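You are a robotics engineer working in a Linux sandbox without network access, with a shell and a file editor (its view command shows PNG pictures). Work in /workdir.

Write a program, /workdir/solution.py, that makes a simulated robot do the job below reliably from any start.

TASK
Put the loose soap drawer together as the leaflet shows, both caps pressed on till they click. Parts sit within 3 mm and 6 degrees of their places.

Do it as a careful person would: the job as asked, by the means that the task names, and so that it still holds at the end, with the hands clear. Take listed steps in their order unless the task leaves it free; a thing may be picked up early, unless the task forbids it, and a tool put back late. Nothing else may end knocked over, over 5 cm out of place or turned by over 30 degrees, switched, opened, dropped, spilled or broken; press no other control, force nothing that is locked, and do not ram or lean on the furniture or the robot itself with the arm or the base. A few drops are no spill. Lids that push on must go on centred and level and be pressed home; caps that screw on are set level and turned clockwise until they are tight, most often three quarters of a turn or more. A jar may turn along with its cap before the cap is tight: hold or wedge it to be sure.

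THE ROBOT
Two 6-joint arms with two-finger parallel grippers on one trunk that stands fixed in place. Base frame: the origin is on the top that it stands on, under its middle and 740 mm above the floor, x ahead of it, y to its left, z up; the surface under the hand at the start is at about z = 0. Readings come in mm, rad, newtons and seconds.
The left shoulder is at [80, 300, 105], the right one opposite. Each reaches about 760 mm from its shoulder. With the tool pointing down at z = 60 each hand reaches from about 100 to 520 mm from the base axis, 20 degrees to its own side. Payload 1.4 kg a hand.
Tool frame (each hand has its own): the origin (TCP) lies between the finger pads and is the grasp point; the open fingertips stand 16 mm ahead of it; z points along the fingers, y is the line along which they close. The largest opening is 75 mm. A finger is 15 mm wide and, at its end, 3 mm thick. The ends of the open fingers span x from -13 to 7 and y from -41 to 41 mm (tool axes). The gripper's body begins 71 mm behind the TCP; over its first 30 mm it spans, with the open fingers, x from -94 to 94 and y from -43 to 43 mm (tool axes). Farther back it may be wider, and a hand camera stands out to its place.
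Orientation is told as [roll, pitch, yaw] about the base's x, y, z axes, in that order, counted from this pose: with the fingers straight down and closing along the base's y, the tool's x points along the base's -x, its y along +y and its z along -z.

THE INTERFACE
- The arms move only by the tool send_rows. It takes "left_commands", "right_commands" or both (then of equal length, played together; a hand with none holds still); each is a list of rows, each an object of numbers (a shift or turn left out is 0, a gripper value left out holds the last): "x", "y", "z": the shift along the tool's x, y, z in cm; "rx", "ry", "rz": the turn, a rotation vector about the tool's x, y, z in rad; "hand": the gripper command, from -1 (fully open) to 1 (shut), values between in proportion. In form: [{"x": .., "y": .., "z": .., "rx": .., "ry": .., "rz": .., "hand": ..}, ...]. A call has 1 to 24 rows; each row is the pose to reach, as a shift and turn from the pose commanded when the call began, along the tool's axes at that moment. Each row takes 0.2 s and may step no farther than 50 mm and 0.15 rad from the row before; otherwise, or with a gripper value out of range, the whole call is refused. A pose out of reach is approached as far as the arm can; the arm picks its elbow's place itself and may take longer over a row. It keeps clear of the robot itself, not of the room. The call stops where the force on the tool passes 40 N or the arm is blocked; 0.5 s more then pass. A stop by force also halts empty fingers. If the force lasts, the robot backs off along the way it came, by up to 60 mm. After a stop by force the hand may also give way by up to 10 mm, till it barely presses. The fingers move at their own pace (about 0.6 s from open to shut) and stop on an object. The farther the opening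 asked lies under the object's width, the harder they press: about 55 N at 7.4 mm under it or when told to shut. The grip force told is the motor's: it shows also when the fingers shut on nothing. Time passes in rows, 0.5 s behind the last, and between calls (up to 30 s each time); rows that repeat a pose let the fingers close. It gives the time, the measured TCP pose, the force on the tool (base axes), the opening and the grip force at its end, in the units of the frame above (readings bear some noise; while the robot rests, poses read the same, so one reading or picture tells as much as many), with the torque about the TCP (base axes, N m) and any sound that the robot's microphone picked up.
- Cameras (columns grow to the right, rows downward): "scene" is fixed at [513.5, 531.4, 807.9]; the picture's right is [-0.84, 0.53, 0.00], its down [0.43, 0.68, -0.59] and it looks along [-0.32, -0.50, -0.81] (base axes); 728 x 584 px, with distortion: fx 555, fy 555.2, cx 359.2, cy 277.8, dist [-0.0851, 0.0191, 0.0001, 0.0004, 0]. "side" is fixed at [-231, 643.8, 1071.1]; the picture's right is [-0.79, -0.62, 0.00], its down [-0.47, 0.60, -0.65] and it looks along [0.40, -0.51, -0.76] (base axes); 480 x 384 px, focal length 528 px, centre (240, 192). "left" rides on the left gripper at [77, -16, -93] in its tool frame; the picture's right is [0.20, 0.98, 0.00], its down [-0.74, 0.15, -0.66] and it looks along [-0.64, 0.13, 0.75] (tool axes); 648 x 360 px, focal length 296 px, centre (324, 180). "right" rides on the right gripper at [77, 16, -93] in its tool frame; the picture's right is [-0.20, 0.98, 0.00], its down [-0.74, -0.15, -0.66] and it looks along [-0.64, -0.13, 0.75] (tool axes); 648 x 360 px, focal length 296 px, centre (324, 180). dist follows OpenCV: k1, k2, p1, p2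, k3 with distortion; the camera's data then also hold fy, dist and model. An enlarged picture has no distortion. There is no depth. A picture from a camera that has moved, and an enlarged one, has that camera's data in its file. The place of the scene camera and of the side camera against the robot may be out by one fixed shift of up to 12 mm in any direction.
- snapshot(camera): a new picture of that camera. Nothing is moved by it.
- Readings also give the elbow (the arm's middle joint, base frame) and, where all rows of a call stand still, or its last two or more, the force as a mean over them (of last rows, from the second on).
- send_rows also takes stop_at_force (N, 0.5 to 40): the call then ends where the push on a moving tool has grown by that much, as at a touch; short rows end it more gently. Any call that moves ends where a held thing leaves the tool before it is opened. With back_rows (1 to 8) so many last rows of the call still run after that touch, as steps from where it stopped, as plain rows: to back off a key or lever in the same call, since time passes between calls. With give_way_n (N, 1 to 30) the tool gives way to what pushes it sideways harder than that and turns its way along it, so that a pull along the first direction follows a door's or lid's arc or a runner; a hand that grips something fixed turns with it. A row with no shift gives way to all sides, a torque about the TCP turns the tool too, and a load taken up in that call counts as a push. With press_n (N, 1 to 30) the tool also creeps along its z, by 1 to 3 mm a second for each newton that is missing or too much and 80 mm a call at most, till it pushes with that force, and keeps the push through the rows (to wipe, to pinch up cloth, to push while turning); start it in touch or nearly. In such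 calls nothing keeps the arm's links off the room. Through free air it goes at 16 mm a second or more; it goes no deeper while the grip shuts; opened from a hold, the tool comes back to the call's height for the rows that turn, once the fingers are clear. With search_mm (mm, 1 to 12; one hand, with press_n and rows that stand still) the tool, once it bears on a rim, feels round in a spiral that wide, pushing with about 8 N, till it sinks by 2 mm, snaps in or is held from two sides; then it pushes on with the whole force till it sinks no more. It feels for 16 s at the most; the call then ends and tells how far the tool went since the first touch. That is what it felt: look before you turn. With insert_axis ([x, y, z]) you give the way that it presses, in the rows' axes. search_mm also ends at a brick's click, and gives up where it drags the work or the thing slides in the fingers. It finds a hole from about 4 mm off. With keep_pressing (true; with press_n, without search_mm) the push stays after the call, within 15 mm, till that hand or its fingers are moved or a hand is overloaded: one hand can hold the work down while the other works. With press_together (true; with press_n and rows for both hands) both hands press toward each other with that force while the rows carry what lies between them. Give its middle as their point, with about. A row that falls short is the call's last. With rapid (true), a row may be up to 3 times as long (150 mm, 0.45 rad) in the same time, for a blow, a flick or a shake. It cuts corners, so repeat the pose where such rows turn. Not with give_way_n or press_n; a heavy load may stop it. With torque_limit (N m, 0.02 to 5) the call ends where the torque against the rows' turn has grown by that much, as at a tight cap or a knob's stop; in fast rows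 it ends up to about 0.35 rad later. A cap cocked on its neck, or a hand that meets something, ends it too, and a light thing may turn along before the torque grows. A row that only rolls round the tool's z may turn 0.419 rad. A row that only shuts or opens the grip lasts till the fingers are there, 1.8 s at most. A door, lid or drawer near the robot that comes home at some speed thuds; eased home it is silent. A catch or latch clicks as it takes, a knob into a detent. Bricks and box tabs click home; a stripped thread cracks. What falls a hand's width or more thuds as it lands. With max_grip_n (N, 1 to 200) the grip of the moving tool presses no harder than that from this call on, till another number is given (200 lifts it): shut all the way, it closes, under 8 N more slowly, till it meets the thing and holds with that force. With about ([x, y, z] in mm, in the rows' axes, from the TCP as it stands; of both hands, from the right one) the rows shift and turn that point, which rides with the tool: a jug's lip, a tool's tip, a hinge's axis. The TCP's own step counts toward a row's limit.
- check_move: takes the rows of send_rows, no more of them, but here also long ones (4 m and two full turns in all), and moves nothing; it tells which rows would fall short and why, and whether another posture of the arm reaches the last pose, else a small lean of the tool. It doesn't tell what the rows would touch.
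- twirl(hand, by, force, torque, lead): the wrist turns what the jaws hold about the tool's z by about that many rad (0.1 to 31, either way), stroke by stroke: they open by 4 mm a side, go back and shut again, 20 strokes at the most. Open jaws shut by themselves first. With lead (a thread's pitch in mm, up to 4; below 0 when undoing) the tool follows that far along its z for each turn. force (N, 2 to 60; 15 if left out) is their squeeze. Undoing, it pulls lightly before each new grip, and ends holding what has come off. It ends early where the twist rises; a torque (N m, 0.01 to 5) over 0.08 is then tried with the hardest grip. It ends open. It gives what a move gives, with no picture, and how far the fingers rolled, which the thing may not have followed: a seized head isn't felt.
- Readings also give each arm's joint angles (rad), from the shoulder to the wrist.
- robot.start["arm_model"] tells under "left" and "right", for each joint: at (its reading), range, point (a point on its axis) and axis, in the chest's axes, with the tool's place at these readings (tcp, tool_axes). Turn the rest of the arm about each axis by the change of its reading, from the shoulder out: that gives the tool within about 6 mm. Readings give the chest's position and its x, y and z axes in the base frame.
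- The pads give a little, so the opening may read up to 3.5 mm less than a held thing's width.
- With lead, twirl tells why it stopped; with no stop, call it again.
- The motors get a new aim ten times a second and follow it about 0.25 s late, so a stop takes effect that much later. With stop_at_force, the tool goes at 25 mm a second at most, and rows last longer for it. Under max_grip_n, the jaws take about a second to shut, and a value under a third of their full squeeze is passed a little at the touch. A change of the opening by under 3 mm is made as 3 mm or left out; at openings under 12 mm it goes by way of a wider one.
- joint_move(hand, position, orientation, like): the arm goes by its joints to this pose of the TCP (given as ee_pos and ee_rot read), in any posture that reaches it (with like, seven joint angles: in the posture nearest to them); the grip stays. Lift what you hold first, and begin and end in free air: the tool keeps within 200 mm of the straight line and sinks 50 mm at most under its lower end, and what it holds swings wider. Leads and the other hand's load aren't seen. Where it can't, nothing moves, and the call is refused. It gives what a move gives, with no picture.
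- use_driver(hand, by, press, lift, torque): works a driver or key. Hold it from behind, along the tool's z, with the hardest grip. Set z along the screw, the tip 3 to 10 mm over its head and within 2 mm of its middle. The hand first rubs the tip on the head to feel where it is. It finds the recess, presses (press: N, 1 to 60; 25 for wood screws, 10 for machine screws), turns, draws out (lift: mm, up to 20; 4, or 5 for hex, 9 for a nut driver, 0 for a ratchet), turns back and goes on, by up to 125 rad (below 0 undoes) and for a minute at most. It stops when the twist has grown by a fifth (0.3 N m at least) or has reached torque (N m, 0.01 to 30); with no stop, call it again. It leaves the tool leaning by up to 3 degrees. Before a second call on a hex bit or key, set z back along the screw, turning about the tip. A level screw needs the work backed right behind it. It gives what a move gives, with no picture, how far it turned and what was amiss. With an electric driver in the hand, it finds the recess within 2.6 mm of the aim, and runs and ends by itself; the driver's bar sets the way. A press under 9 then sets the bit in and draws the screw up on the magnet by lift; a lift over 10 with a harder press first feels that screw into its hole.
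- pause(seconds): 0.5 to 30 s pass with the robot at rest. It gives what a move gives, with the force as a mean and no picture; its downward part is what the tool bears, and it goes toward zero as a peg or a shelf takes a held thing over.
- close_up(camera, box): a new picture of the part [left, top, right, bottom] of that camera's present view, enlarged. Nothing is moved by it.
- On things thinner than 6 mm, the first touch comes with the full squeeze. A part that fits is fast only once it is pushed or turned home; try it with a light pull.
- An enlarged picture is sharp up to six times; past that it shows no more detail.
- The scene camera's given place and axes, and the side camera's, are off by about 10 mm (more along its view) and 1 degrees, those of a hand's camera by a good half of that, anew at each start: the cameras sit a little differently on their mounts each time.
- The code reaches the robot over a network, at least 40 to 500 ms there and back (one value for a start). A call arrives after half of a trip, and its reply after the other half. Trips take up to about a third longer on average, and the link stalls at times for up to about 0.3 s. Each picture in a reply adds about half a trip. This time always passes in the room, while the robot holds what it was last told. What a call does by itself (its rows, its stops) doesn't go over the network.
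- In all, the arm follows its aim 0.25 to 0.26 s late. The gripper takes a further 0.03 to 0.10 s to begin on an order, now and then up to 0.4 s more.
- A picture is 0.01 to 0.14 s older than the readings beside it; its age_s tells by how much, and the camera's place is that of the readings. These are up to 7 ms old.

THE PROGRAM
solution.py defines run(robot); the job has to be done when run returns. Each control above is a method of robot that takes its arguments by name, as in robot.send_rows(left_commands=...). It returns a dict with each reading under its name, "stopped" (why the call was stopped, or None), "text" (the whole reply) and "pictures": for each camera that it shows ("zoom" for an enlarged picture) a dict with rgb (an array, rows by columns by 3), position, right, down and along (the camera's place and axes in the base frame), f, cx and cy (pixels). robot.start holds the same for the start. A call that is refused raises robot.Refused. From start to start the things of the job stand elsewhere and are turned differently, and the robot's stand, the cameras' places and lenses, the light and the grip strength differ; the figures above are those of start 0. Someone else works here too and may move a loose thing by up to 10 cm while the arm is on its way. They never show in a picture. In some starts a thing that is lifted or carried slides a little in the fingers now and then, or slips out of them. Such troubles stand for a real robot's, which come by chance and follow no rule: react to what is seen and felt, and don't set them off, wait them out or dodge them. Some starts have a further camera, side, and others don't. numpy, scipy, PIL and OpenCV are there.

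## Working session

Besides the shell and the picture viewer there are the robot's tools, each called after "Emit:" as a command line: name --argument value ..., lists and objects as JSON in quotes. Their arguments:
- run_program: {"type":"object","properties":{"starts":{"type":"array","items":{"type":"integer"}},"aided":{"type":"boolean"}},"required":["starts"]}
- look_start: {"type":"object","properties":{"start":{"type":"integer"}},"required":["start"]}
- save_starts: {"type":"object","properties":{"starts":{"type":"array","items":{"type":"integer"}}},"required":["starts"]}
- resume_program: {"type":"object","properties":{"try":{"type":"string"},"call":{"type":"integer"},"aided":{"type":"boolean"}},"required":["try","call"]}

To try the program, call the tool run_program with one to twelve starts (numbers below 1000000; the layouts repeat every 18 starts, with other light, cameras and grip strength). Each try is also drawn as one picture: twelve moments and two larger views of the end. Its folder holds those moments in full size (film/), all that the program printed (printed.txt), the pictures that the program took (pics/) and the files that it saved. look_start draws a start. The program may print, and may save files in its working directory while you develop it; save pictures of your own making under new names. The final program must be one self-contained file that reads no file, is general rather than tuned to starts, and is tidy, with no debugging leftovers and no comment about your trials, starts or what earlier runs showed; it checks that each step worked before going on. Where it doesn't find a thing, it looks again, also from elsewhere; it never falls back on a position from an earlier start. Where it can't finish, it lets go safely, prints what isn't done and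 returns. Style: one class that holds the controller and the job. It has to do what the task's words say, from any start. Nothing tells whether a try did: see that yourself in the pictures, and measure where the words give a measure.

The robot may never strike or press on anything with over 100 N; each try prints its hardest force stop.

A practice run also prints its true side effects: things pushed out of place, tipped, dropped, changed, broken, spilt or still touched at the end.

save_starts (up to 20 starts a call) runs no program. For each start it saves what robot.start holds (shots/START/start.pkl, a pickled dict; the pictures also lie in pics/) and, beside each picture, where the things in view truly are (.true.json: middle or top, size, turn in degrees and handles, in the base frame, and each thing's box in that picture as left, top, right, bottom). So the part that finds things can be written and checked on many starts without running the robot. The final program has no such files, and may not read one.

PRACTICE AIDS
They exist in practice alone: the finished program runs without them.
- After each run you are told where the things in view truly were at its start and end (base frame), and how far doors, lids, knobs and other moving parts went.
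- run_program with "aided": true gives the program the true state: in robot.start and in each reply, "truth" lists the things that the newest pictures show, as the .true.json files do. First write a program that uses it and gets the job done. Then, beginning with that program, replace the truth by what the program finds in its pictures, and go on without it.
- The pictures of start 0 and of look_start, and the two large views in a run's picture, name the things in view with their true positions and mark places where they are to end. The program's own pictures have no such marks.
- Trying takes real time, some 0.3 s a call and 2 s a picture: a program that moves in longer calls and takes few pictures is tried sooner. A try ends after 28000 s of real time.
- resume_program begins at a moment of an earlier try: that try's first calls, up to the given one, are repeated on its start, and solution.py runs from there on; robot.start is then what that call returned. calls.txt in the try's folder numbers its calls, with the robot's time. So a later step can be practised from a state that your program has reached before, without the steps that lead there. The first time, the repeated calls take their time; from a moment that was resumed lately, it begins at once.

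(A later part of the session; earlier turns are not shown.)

View /workdir/v/all0.png

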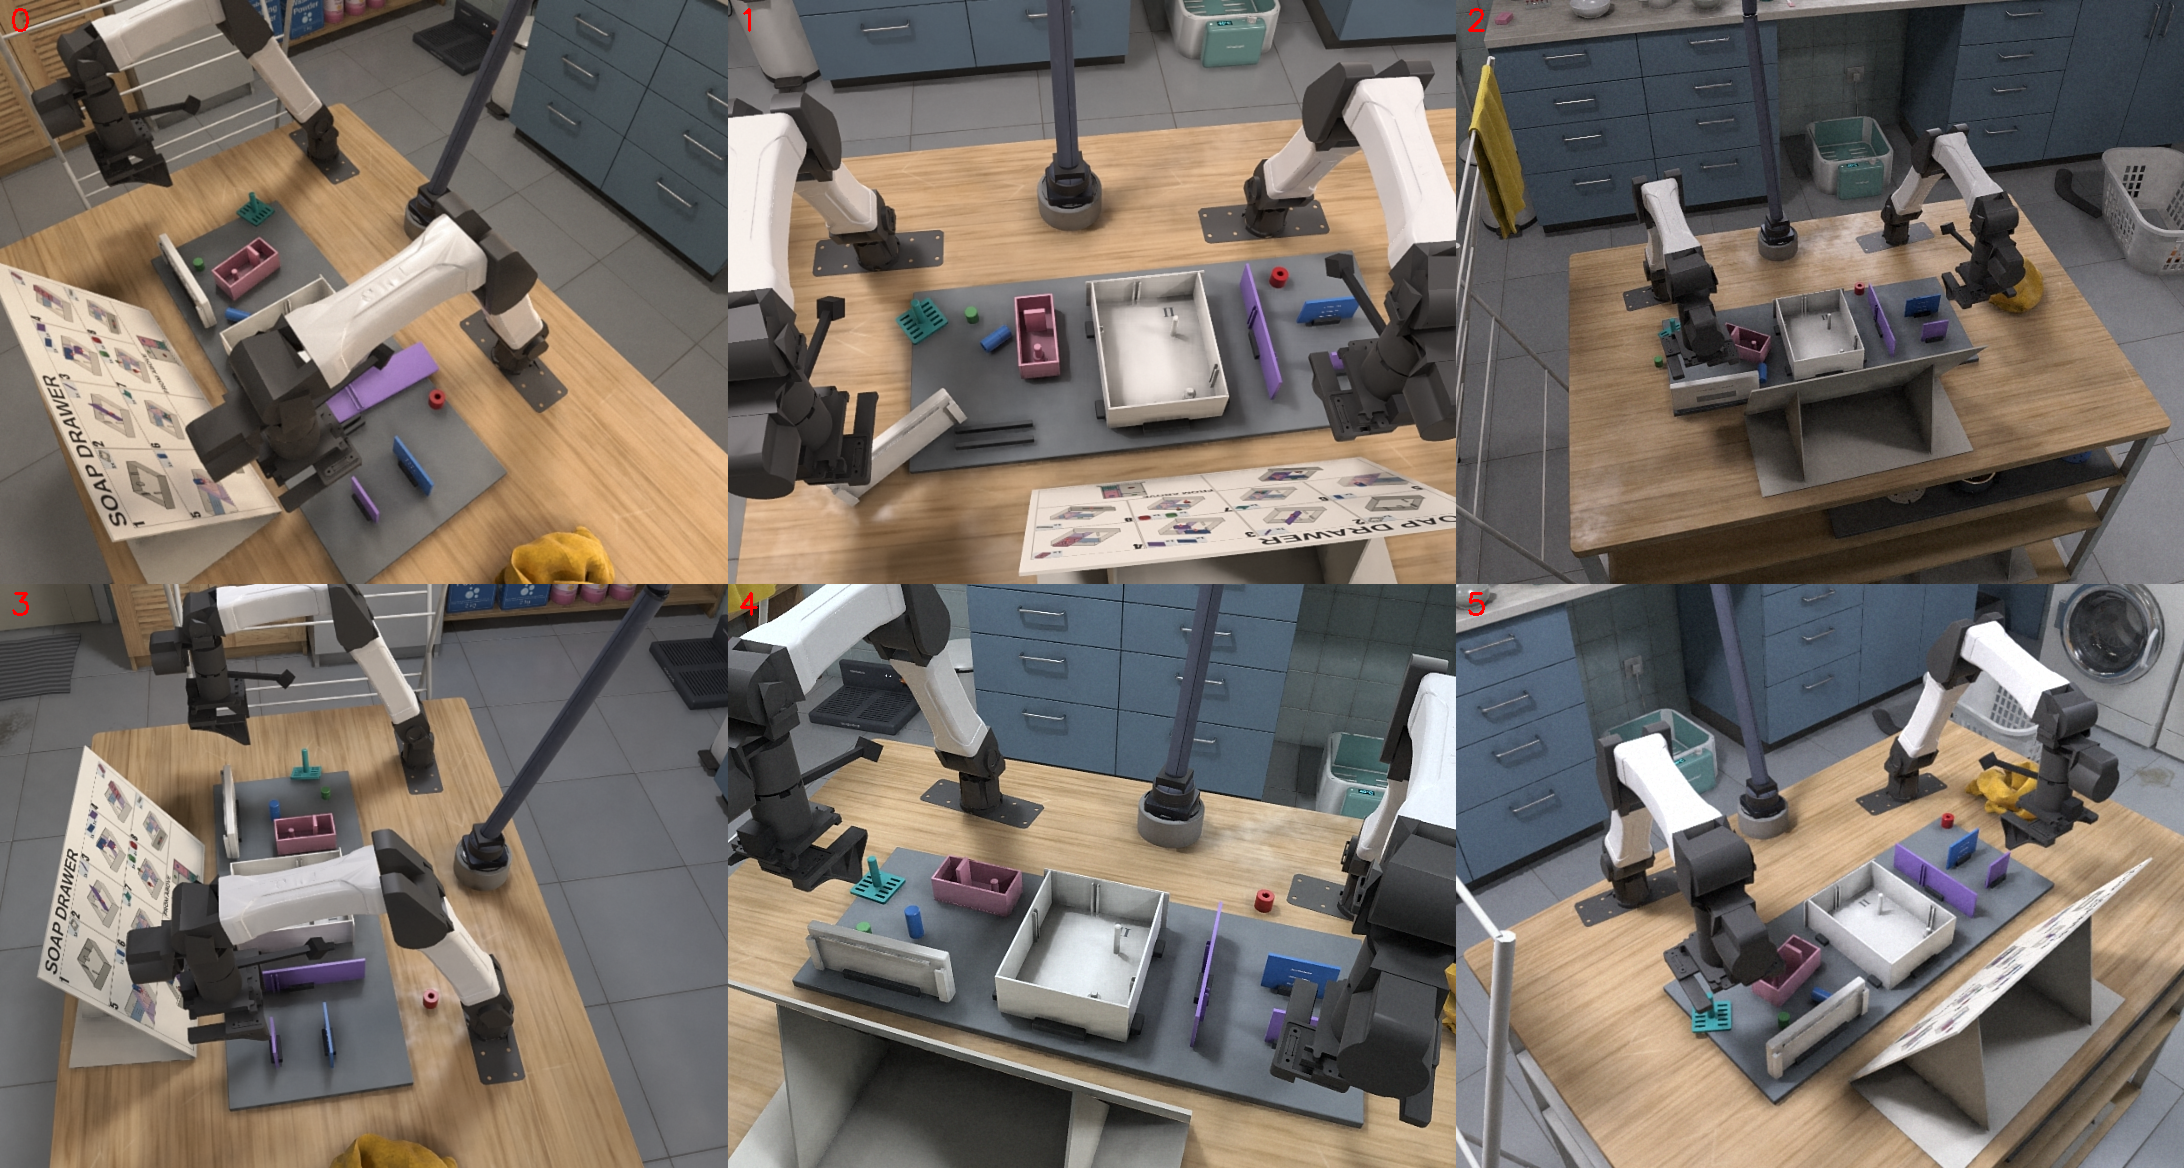

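View /workdir/v/all1.png

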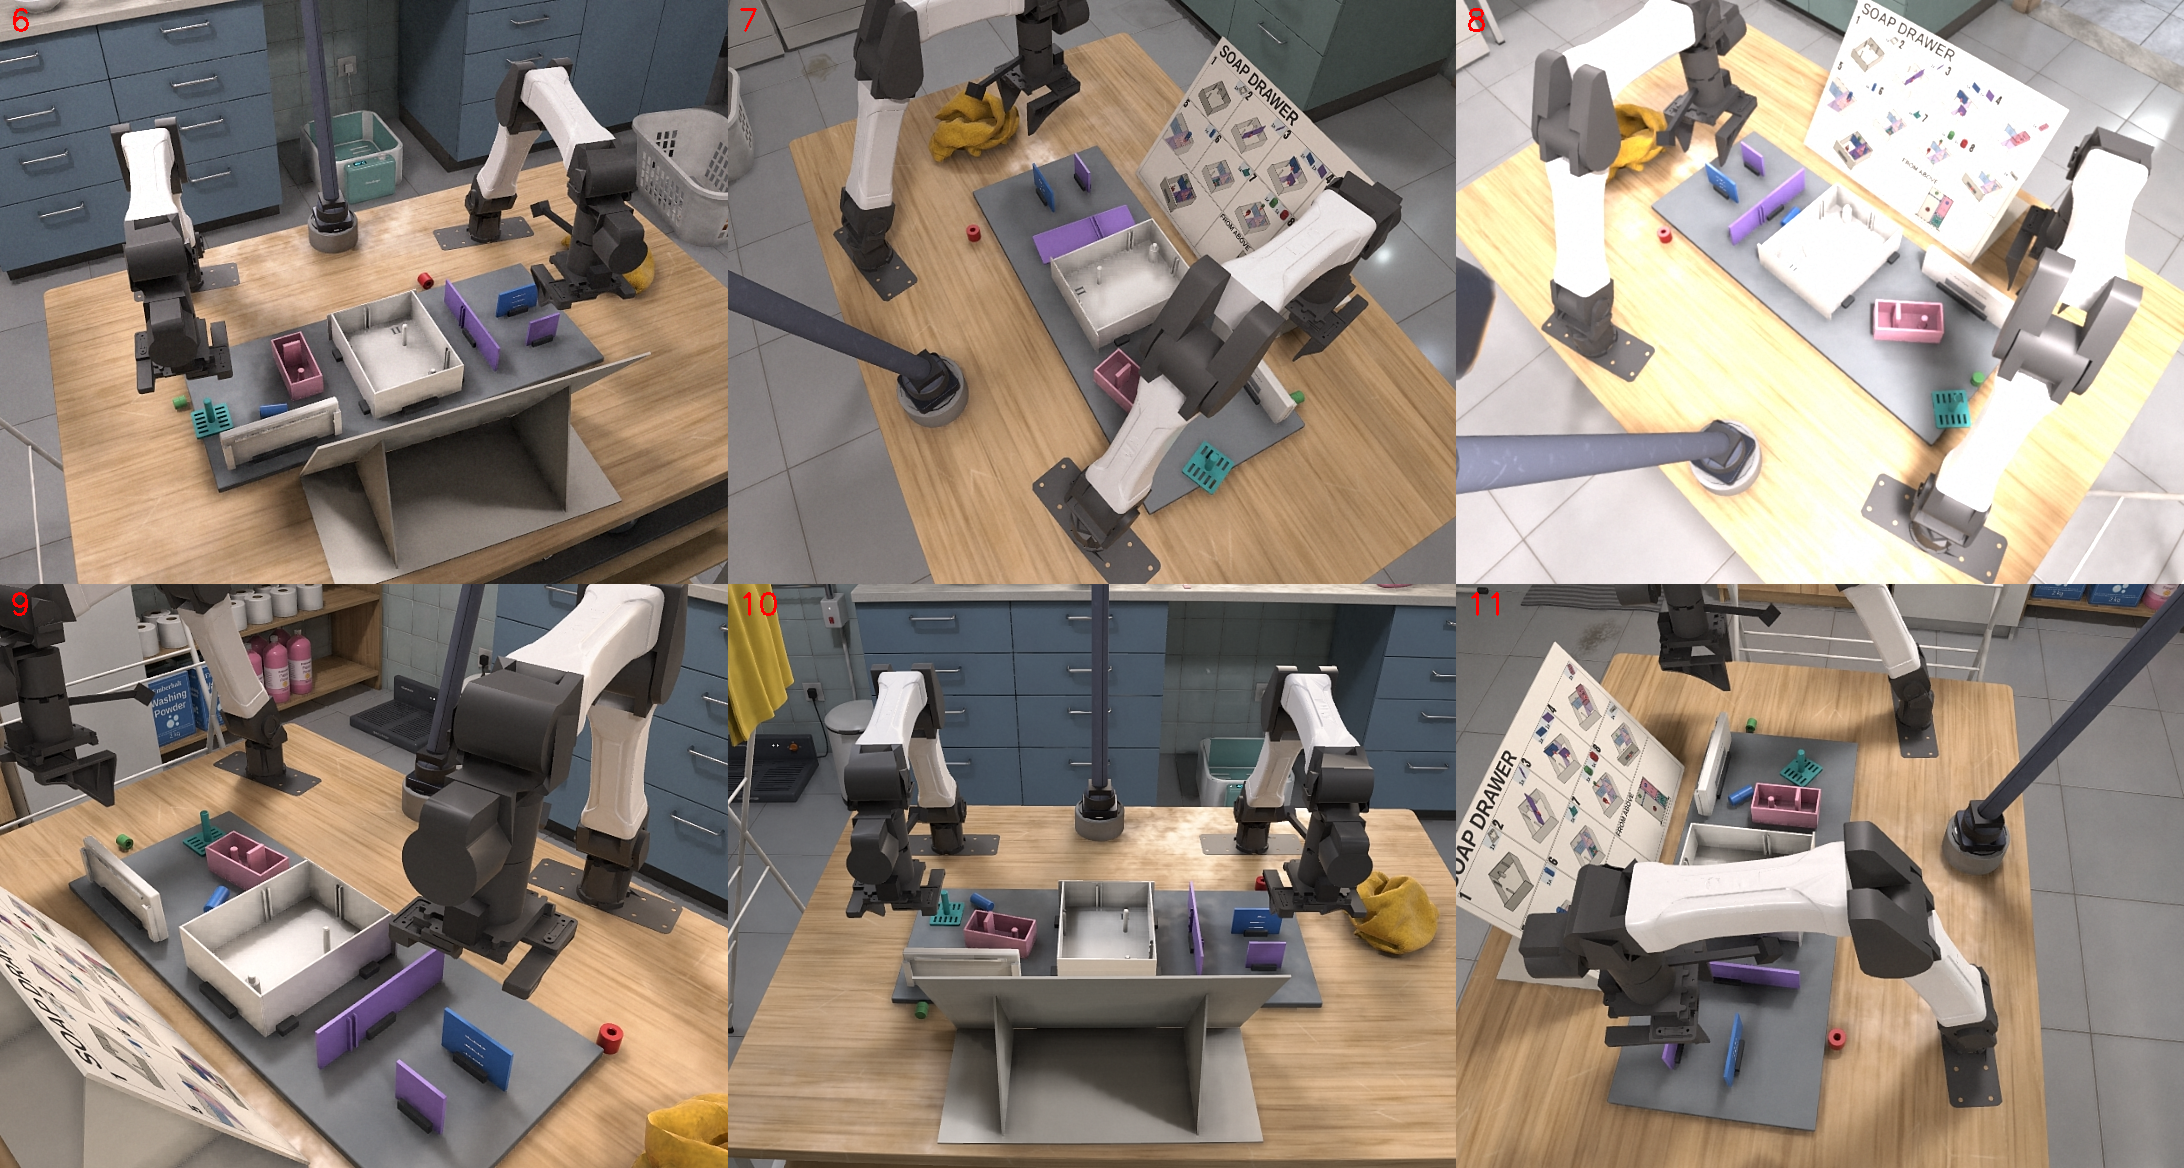

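View /workdir/v/all2.png

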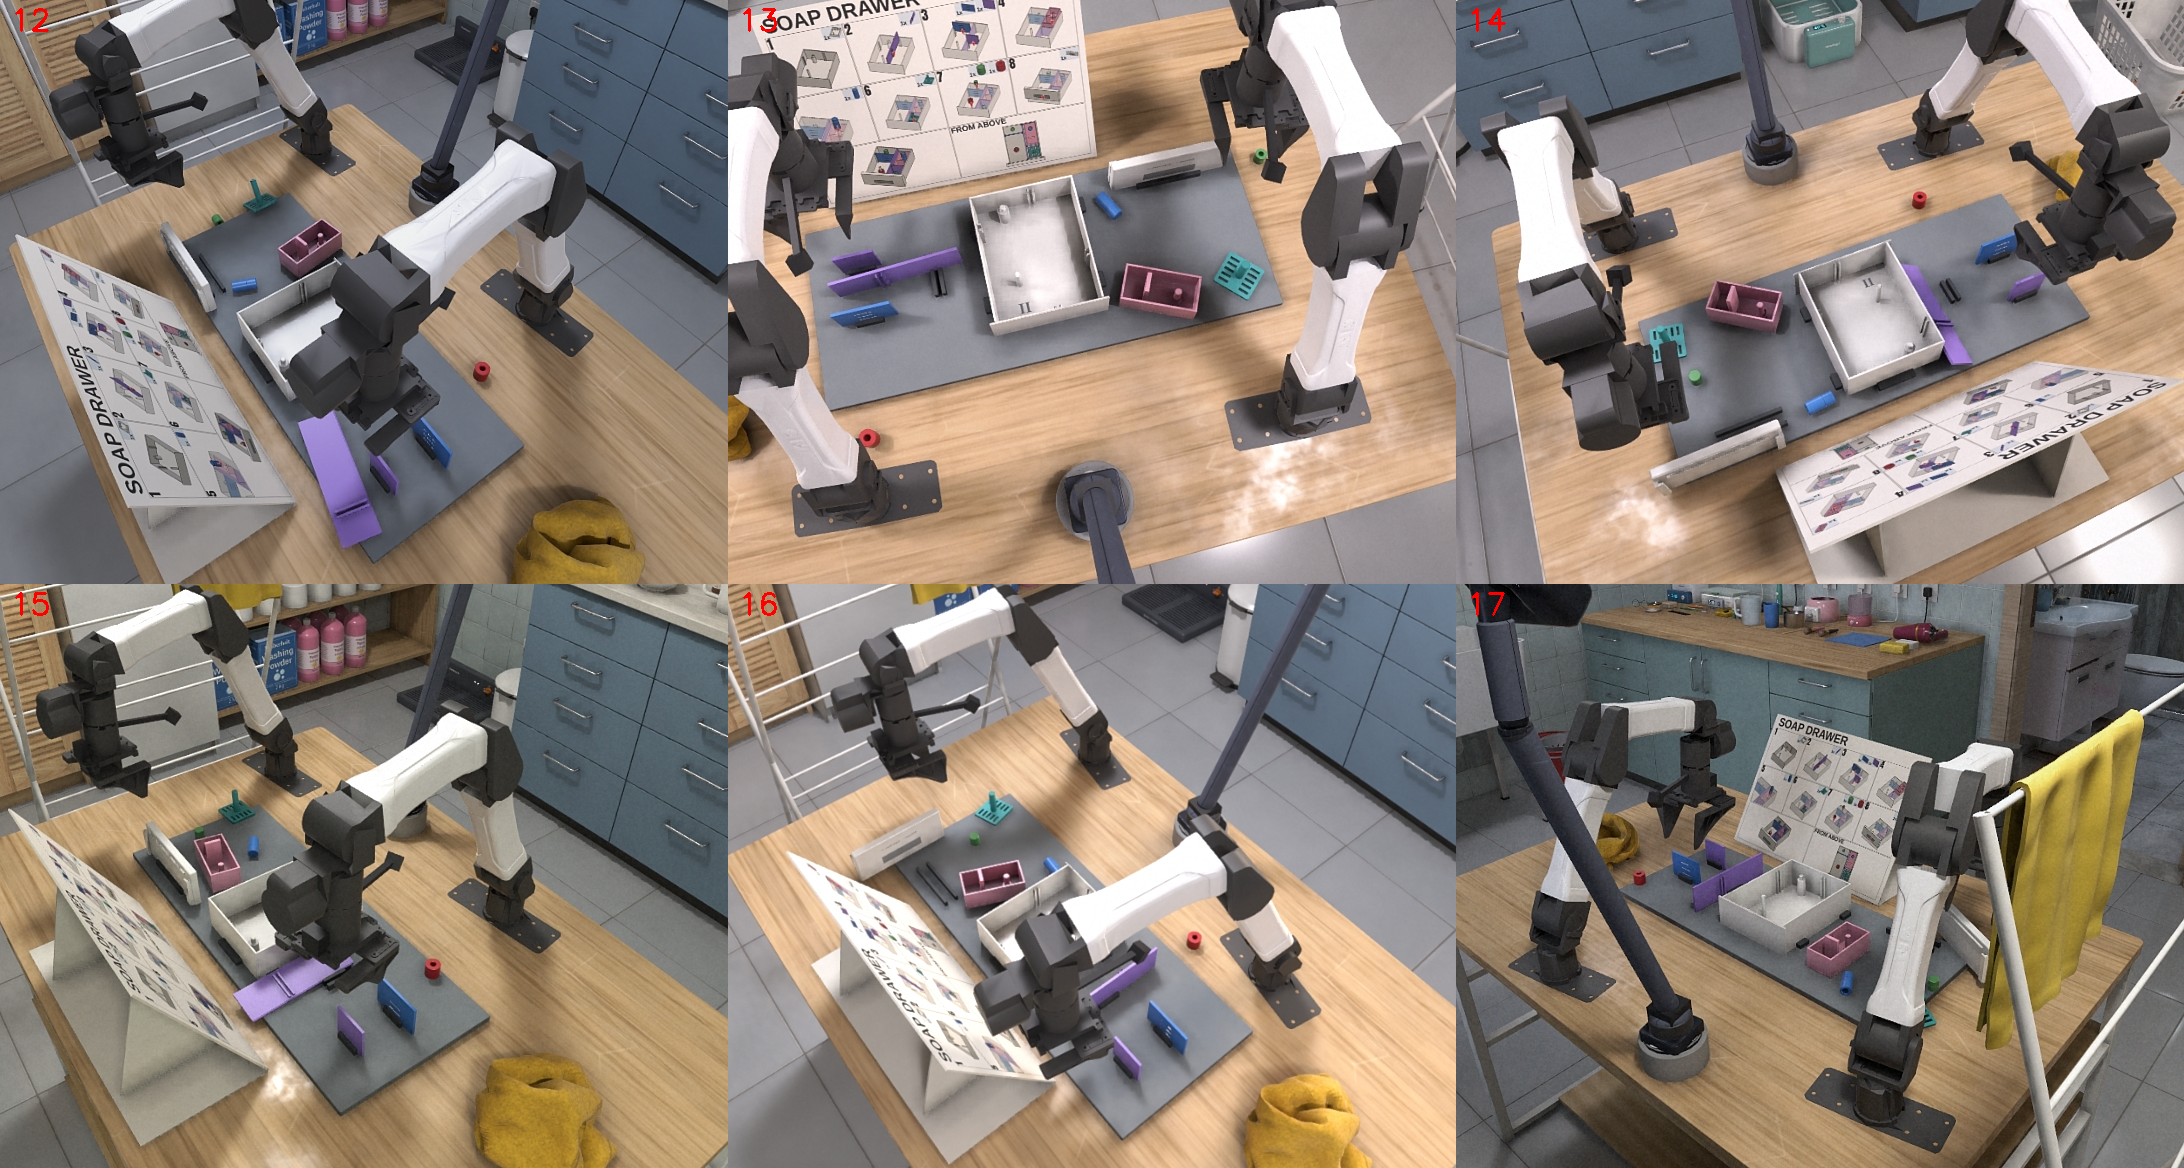

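```bash
cd /workdir; cat > solution.py <<'E'
import numpy as np, pickle, time
def run(robot):
    print(dir(robot))
    out=[]
    boxes=[[30,0,210,110],[190,0,370,110],[50,80,230,200],[200,70,380,190],[230,165,400,345],[380,130,540,230],[380,240,550,330],[90,235,250,335]]
    for b in boxes:
        r=robot.close_up(camera='scene',box=b)
        p=r['pictures']['zoom']
        print(r['text'],{k:(v if k!='rgb' else v.shape) for k,v in p.items()})
    r=robot.snapshot(camera='left'); print(r.keys(), r['text'])
E
```

```text
(no output)
```

Emit:
run_program --starts '[13]' --aided true

```text
start 13: the program ran to its end; ended at 2 s after 9 calls; force stops 0; side effects: none; picture: runs/003_start13/film.png
truly, at the start (base frame, mm): long divider middle [355.0, 214.0, 40.0], turned -174.0 degrees; short divider middle [383.0, 268.0, 40.0], turned -87.0 degrees; liquid gate middle [303.0, 265.0, 40.0], turned -87.0 degrees; softener cup middle [259.0, -145.0, 39.0], turned 158.0 degrees; prewash sieve middle [266.0, -266.0, 38.0], turned 137.0 degrees; level float middle [137.0, 284.0, 11.0], turned -68.0 degrees; drawer front panel middle [448.0, -199.0, 47.0], turned -87.0 degrees; siphon cap middle [407.0, -102.0, 21.0], turned -61.0 degrees; release catch middle [449.0, -350.0, 10.0], turned 125.0 degrees; soap drawer leaflet middle [592.0, 108.0, 133.0], turned -89.0 degrees; small yellow t-shirt middle [247.0, 499.0, 30.0], its own corners (two of the hem, then the upper outer ends) [[194.0, 481.0, 1.0], [203.0, 544.0, 1.0], [225.0, 594.0, 1.0], [292.0, 484.0, 1.0]], the middle of its top edge [233.0, 550.0, 33.0], 21% lying open; soap drawer middle [344.0, 16.0, 42.0], turned -87.0 degrees; soap drawer parts board middle [334.0, 16.0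, 12.0], turned -87.0 degrees; shower head parts board middle [546.0, 311.0, -198.0], turned -87.0 degrees
truly, at the end (base frame, mm): long divider middle [355.0, 214.0, 40.0], turned -174.0 degrees; short divider middle [383.0, 268.0, 40.0], turned -87.0 degrees; liquid gate middle [303.0, 265.0, 40.0], turned -87.0 degrees; softener cup middle [259.0, -145.0, 39.0], turned 158.0 degrees; prewash sieve middle [266.0, -266.0, 38.0], turned 137.0 degrees; level float middle [137.0, 284.0, 11.0], turned -68.0 degrees; drawer front panel middle [448.0, -199.0, 47.0], turned -87.0 degrees; siphon cap middle [407.0, -102.0, 21.0], turned -61.0 degrees; release catch middle [449.0, -350.0, 10.0], turned 125.0 degrees; soap drawer leaflet middle [592.0, 108.0, 133.0], turned -89.0 degrees; small yellow t-shirt middle [247.0, 499.0, 30.0], its own corners (two of the hem, then the upper outer ends) [[194.0, 481.0, 1.0], [203.0, 544.0, 1.0], [225.0, 594.0, 1.0], [292.0, 484.0, 1.0]], the middle of its top edge [233.0, 550.0, 33.0], 21% lying open; soap drawer middle [344.0, 16.0, 42.0], turned -87.0 degrees; soap drawer parts board middle [334.0, 16.0, 12.0], turned -87.0 degrees; shower head parts board middle [546.0, 311.0, -198.0], turned -87.0 degrees
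', '_answer', '_n', 'start']
3.85 times; it has an f, cx and cy of its own {'position': array([-18.1,  20.5, 998.3]), 'right': array([-0.2007, -0.9797,  0.    ]), 'down': array([-0.9254,  0.1895, -0.3283]), 'along': array([ 0.3216, -0.0659, -0.9446]), 'f': 2737.5, 'cx': 1307.2, 'cy': 1167.2, 'age_s': 0.133, 'rgb': (581, 728, 3)}
3.97 times; it has an f, cx and cy of its own {'position': array([-18.1,  20.5, 998.3]), 'right': array([-0.2007, -0.9797,  0.    ]), 'down': array([-0.9254,  0.1895, -0.3283]), 'along': array([ 0.3216, -0.0659, -0.9446]), 'f': 2826.3, 'cx': 684.5, 'cy': 1186.9, 'age_s': 0.136, 'rgb': (581, 728, 3)}
3.90 times; it has an f, cx and cy of its own {'position': array([-18.1,  20.5, 998.3]), 'right': array([-0.2007, -0.9797,  0.    ]), 'down': array([-0.9254,  0.1895, -0.3283]), 'along': array([ 0.3216, -0.0659, -0.9446]), 'f': 2774.6, 'cx': 1233.9, 'cy': 837.3, 'age_s': 0.13, 'rgb': (581, 728, 3)}
4.00 times; it has an f, cx and cy of its own {'position': array([-18.1,  20.5, 998.3]), 'right': array([-0.2007, -0.9797,  0.    ]), 'down': array([-0.9254,  0.1895, -0.3283]), 'along': array([ 0.3216, -0.0659, -0.9446]), 'f': 2845.3, 'cx': 644.3, 'cy': 886.4, 'age_s': 0.124, 'rgb': (581, 728, 3)}
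3.22 times; it has an f, cx and cy of its own {'position': array([-18.1,  20.5, 998.3]), 'right': array([-0.2007, -0.9797,  0.    ]), 'down': array([-0.9254,  0.1895, -0.3283]), 'along': array([ 0.3216, -0.0659, -0.9446]), 'f': 2287.7, 'cx': 506.9, 'cy': 364.3, 'age_s': 0.128, 'rgb': (581, 728, 3)}
4.51 times; it has an f, cx and cy of its own {'position': array([-18.1,  20.5, 998.3]), 'right': array([-0.2007, -0.9797,  0.    ]), 'down': array([-0.9254,  0.1895, -0.3283]), 'along': array([ 0.3216, -0.0659, -0.9446]), 'f': 3205.6, 'cx': -93.9, 'cy': 734.0, 'age_s': 0.131, 'rgb': (581, 728, 3)}
4.25 times; it has an f, cx and cy of its own {'position': array([-18.1,  20.5, 998.3]), 'right': array([-0.2007, -0.9797,  0.    ]), 'down': array([-0.9254,  0.1895, -0.3283]), 'along': array([ 0.3216, -0.0659, -0.9446]), 'f': 3025.5, 'cx': -88.6, 'cy': 259.6, 'age_s': 0.135, 'rgb': (581, 728, 3)}
4.46 times; it has an f, cx and cy of its own {'position': array([-18.1,  20.5, 998.3]), 'right': array([-0.2007, -0.9797,  0.    ]), 'down': array([-0.9254,  0.1895, -0.3283]), 'along': array([ 0.3216, -0.0659, -0.9446]), 'f': 3172.9, 'cx': 1216.1, 'cy': 258.1, 'age_s': 0.129, 'rgb': (581, 728, 3)}
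dict_keys(['stopped', 'text', 'taken', 'truth', 'pictures']) taken
```

```bash
cd /workdir; ls runs/003_start13 runs/003_start13/*/; cat runs/003_start13/calls.txt; cat runs/003_start13/printed.txt | head -3; cd runs/003_start13/pics; python3 - <<'E'
import cv2,glob,numpy as np
f=sorted(glob.glob('*zoom*.png'));print(f)
I=[cv2.imread(x) for x in f]
cv2.imwrite('/workdir/v/a.png',np.vstack([np.hstack(I[:2]),np.hstack(I[2:4])]))
cv2.imwrite('/workdir/v/b.png',np.vstack([np.hstack(I[4:6]),np.hstack(I[6:8])]))
E
```

```text
runs/003_start13:
calls.txt
film
film.png
pics
printed.txt
solution.py

runs/003_start13/film/:
00_0s.png
01_0s.png
02_0s.png
03_0s.png
04_0s.png
05_0s.png
06_2s.png
07_2s.png
08_2s.png
09_2s.png
10_2s.png
11_2s.png

runs/003_start13/pics/:
000_left.json
000_left.png
000_right.json
000_right.png
000_scene.json
000_scene.png
000_side.json
000_side.png
001_zoom.json
001_zoom.png
002_zoom.json
002_zoom.png
003_zoom.json
003_zoom.png
004_zoom.json
004_zoom.png
005_zoom.json
005_zoom.png
006_zoom.json
006_zoom.png
007_zoom.json
007_zoom.png
008_zoom.json
008_zoom.png
009_left.json
009_left.png
1 0.1 s close_up
2 0.3 s close_up
3 0.4 s close_up
4 0.6 s close_up
5 0.8 s close_up
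6 0.9 s close_up
7 1.1 s close_up
8 1.3 s close_up
9 1.4 s snapshot
['Refused', '__class__', '__copy__', '__deepcopy__', '__delattr__', '__dict__', '__dir__', '__doc__', '__eq__', '__firstlineno__', '__format__', '__ge__', '__getattr__', '__getattribute__', '__getstate__', '__gt__', '__hash__', '__init__', '__init_subclass__', '__le__', '__lt__', '__module__', '__ne__', '__new__', '__reduce__', '__reduce_ex__', '__repr__', '__setattr__', '__sizeof__', '__static_attributes__', '__str__', '__subclasshook__', '__weakref__', '_answer', '_n', 'start']
3.85 times; it has an f, cx and cy of its own {'position': array([-18.1,  20.5, 998.3]), 'right': array([-0.2007, -0.9797,  0.    ]), 'down': array([-0.9254,  0.1895, -0.3283]), 'along': array([ 0.3216, -0.0659, -0.9446]), 'f': 2737.5, 'cx': 1307.2, 'cy': 1167.2, 'age_s': 0.133, 'rgb': (581, 728, 3)}
3.97 times; it has an f, cx and cy of its own {'position': array([-18.1,  20.5, 998.3]), 'right': array([-0.2007, -0.9797,  0.    ]), 'down': array([-0.9254,  0.1895, -0.3283]), 'along': array([ 0.3216, -0.0659, -0.9446]), 'f': 2826.3, 'cx': 684.5, 'cy': 1186.9, 'age_s': 0.136, 'rgb': (581, 728, 3)}
['001_zoom.png', '002_zoom.png', '003_zoom.png', '004_zoom.png', '005_zoom.png', '006_zoom.png', '007_zoom.png', '008_zoom.png']
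```

View /workdir/v/a.png

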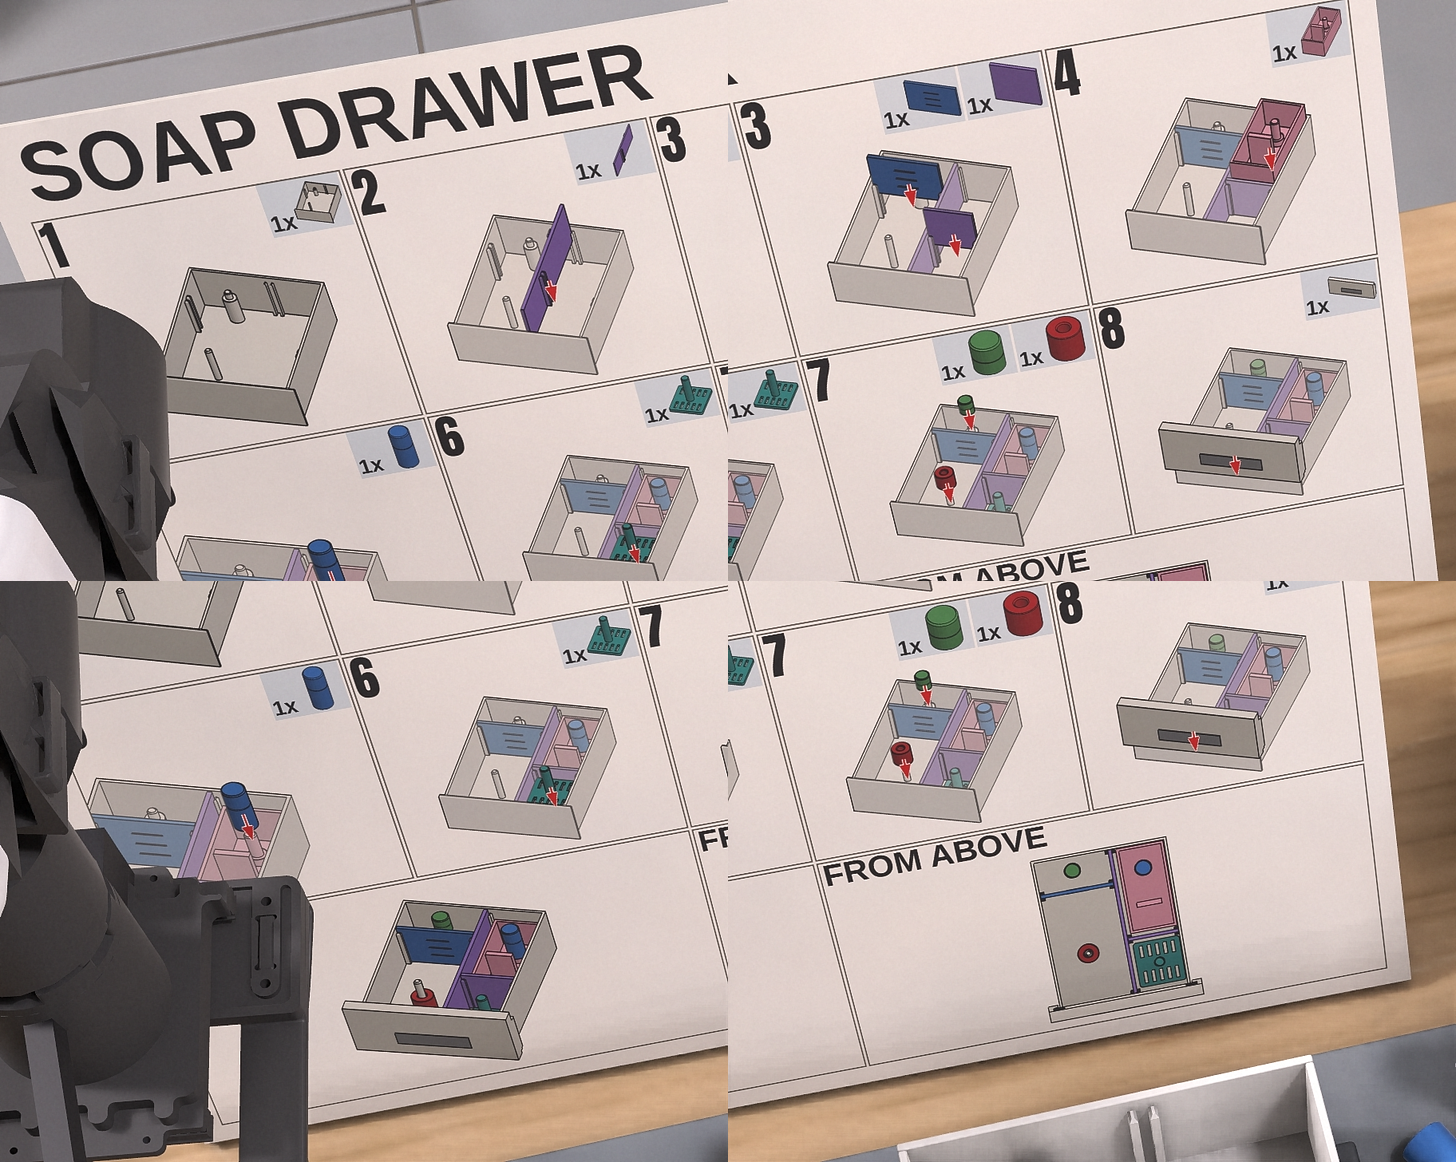

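View /workdir/v/b.png

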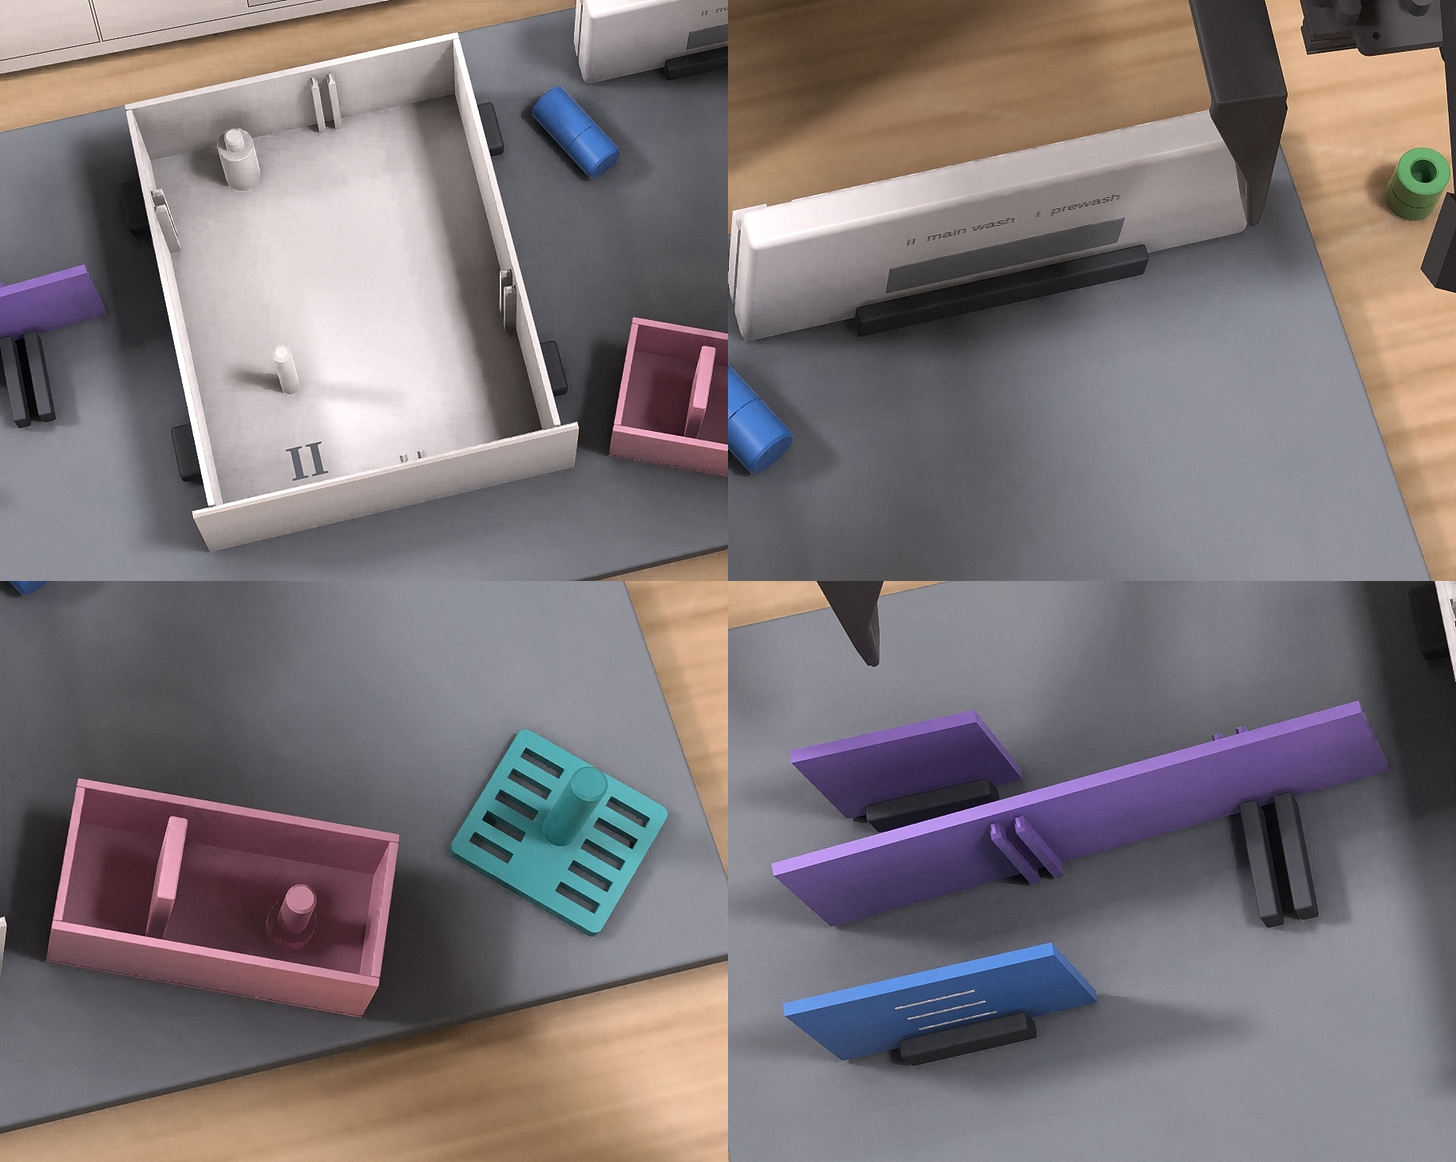

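View /workdir/runs/003_start13/film.png

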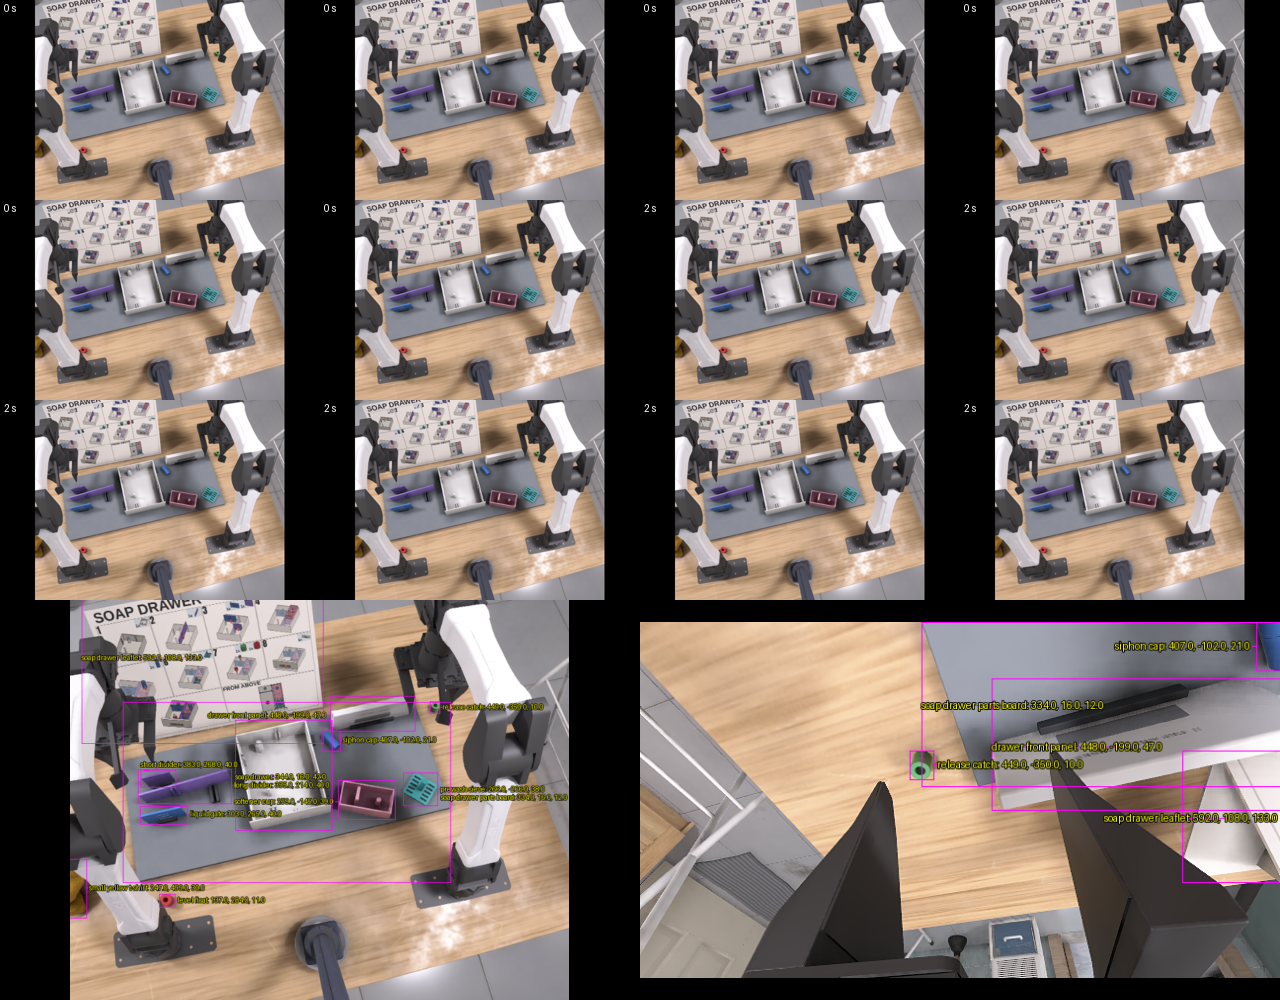

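```bash
cd /workdir; cat > solution.py <<'E'
import numpy as np, pickle, time, os
def run(robot):
    print(os.getcwd(), os.cpu_count())
    print(robot.start['truth'])
    def show(r,t0):
        print('---',round(time.time()-t0,2),list(r.keys()),{k:v['rgb'].shape for k,v in r.get('pictures',{}).items()}); print(r['text'])
    t0=time.time(); r=robot.send_rows(left_commands=[dict(z=-2*i) for i in range(1,6)]); show(r,t0)
    t0=time.time(); r=robot.send_rows(left_commands=[dict(z=-1*i) for i in range(1,3)],right_commands=[dict(z=-4*i) for i in range(1,3)]); show(r,t0)
    t0=time.time(); r=robot.pause(seconds=0.5); show(r,t0)
    t0=time.time(); r=robot.joint_move(hand='left',position=[300,200,200],orientation=[0,0,0]); show(r,t0)
    t0=time.time(); r=robot.check_move(left_commands=[dict(z=-60)]); show(r,t0)
    t0=time.time(); r=robot.snapshot(camera='left'); show(r,t0)
    t0=time.time(); r=robot.close_up(camera='left',box=[200,0,524,180]); show(r,t0)
    t0=time.time(); r=robot.close_up(camera='left',box=[0,0,648,360]); show(r,t0)
    t0=time.time(); r=robot.close_up(camera='left',box=[200,0,400,200]); show(r,t0)
    t0=time.time(); r=robot.close_up(camera='side',box=[100,100,300,300]); show(r,t0)
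    t0=time.time(); r=robot.joint_move(hand='left',position=[300,201,200],orientation=[0,0,0]); show(r,t0)
    t0=time.time(); r=robot.send_rows(left_commands=[dict(hand=1)]); show(r,t0)
    t0=time.time(); r=robot.send_rows(left_commands=[dict(hand=0)]); show(r,t0)
    t0=time.time(); r=robot.send_rows(left_commands=[dict(z=1)],stop_at_force=5); show(r,t0)
    t0=time.time(); a=np.random.rand(1000,1000); b=a@a; print(time.time()-t0)
    t0=time.time(); s=0
    for i in range(3000000): s+=i
    print(time.time()-t0)
E
```

```text
(no output)
```

Emit:
run_program --starts '[13]' --aided true

```text
start 13: the program crashed; ended at 3 s after 4 calls; force stops 0; side effects: none; picture: runs/004_start13/film.png
truly, at the start (base frame, mm): long divider middle [355.0, 214.0, 40.0], turned -174.0 degrees; short divider middle [383.0, 268.0, 40.0], turned -87.0 degrees; liquid gate middle [303.0, 265.0, 40.0], turned -87.0 degrees; softener cup middle [259.0, -145.0, 39.0], turned 158.0 degrees; prewash sieve middle [266.0, -266.0, 38.0], turned 137.0 degrees; level float middle [137.0, 284.0, 11.0], turned -68.0 degrees; drawer front panel middle [448.0, -199.0, 47.0], turned -87.0 degrees; siphon cap middle [407.0, -102.0, 21.0], turned -61.0 degrees; release catch middle [449.0, -350.0, 10.0], turned 125.0 degrees; soap drawer leaflet middle [592.0, 108.0, 133.0], turned -89.0 degrees; small yellow t-shirt middle [247.0, 499.0, 30.0], its own corners (two of the hem, then the upper outer ends) [[194.0, 481.0, 1.0], [203.0, 544.0, 1.0], [225.0, 594.0, 1.0], [292.0, 484.0, 1.0]], the middle of its top edge [233.0, 550.0, 33.0], 21% lying open; soap drawer middle [344.0, 16.0, 42.0], turned -87.0 degrees; soap drawer parts board middle [334.0, 16.0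, 12.0], turned -87.0 degrees; shower head parts board middle [546.0, 311.0, -198.0], turned -87.0 degrees
truly, at the end (base frame, mm): long divider middle [355.0, 214.0, 40.0], turned -174.0 degrees; short divider middle [383.0, 268.0, 40.0], turned -87.0 degrees; liquid gate middle [303.0, 265.0, 40.0], turned -87.0 degrees; softener cup middle [259.0, -145.0, 39.0], turned 158.0 degrees; prewash sieve middle [266.0, -266.0, 38.0], turned 137.0 degrees; level float middle [137.0, 284.0, 11.0], turned -68.0 degrees; drawer front panel middle [448.0, -199.0, 47.0], turned -87.0 degrees; siphon cap middle [407.0, -102.0, 21.0], turned -61.0 degrees; release catch middle [449.0, -350.0, 10.0], turned 125.0 degrees; soap drawer leaflet middle [592.0, 108.0, 133.0], turned -89.0 degrees; small yellow t-shirt middle [247.0, 499.0, 30.0], its own corners (two of the hem, then the upper outer ends) [[194.0, 481.0, 1.0], [203.0, 544.0, 1.0], [225.0, 594.0, 1.0], [292.0, 484.0, 1.0]], the middle of its top edge [233.0, 550.0, 33.0], 21% lying open; soap drawer middle [344.0, 16.0, 42.0], turned -87.0 degrees; soap drawer parts board middle [334.0, 16.0, 12.0], turned -87.0 degrees; shower head parts board middle [546.0, 311.0, -198.0], turned -87.0 degrees
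ht_contact_force: [-1.4, 0.1, -0.1]
right_ft_torque: [0.04, -0.03, -0.04]
right_width: 75.0
right_grip_force: 0.1
right_joint angles: [0.005, 0.44, 0.0, 1.159, 1.515, 1.564, 0.014]
right_elbow: [191.8, -298.8, 344.2]
right hand out of reach, approached as far as the arm can: row 1 (row 1: joint 4 at its end (1 is at the shoulder); short by 14.0 mm and 0.0 rad)
left joints allow a turn about the tool's z of: [2.094, -2.094]
right joints allow a turn about the tool's z of: [2.094, -2.094]
chest position: [0.0, -0.1, 105.0]
chest axes: [[1.0, 0.0, 0.0], [0.0, 1.0, 0.0], [0.0, 0.0, 1.0]]
--- 1.58 ['stopped', 'text', 'clock', 'left_ee_pos', 'left_ee_rot', 'left_contact_force', 'left_mean force', 'left_ft_torque', 'left_width', 'left_grip_force', 'left_joint angles', 'left_elbow', 'right_ee_pos', 'right_ee_rot', 'right_contact_force', 'right_mean force', 'right_ft_torque', 'right_width', 'right_grip_force', 'right_joint angles', 'right_elbow', 'chest position', 'chest axes', 'truth', 'pictures'] {}
clock: 2.9
left_ee_pos: [397.3, 296.6, 155.9]
left_ee_rot: [-0.012, -0.01, 0.011]
left_contact_force: [2.2, -0.2, 0.1]
left_mean force: [1.81, -0.32, 0.9]
left_ft_torque: [0.02, 0.03, 0.04]
left_width: 75.0
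left_grip_force: 0.0
left_joint angles: [0.003, 0.438, 0.0, 1.162, 1.531, 1.559, 0.014]
left_elbow: [192.0, 300.0, 344.0]
right_ee_pos: [398.5, -296.4, 156.4]
right_ee_rot: [0.007, -0.014, -0.009]
right_contact_force: [-2.3, 0.8, -1.3]
right_mean force: [-1.8, 0.28, -1.21]
right_ft_torque: [0.01, -0.03, -0.02]
right_width: 75.0
right_grip_force: 0.1
right_joint angles: [0.005, 0.44, 0.0, 1.159, 1.529, 1.564, 0.014]
right_elbow: [191.8, -298.8, 344.2]
chest position: [0.0, -0.1, 105.0]
chest axes: [[1.0, 0.0, 0.0], [0.0, 1.0, 0.0], [0.0, 0.0, 1.0]]
Traceback (most recent call last):
  File "solution.py", line 10, in run
    t0=time.time(); r=robot.joint_move(hand='left',position=[300,200,200],orientation=[0,0,0]); show(r,t0)
                      ~~~~~~~~~~~~~~~~^^^^^^^^^^^^^^^^^^^^^^^^^^^^^^^^^^^^^^^^^^^^^^^^^^^^^^^^
Refused: it found no way there; nothing moved
```

Emit:
save_starts --starts '[18,19,20,31,49,1003]'

```text
shots/18: start.pkl, pics/000_scene.true.json, pics/000_right.true.json, pics/000_left.true.json, pics/000_side.true.json
shots/19: start.pkl, pics/000_scene.true.json, pics/000_right.true.json, pics/000_left.true.json, pics/000_side.true.json
shots/20: start.pkl, pics/000_scene.true.json, pics/000_right.true.json, pics/000_left.true.json, pics/000_side.true.json
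shots/31: start.pkl, pics/000_scene.true.json, pics/000_right.true.json, pics/000_left.true.json, pics/000_side.true.json
shots/49: start.pkl, pics/000_scene.true.json, pics/000_right.true.json, pics/000_left.true.json, pics/000_side.true.json
shots/1003: start.pkl, pics/000_scene.true.json, pics/000_right.true.json, pics/000_left.true.json, pics/000_side.true.json
```

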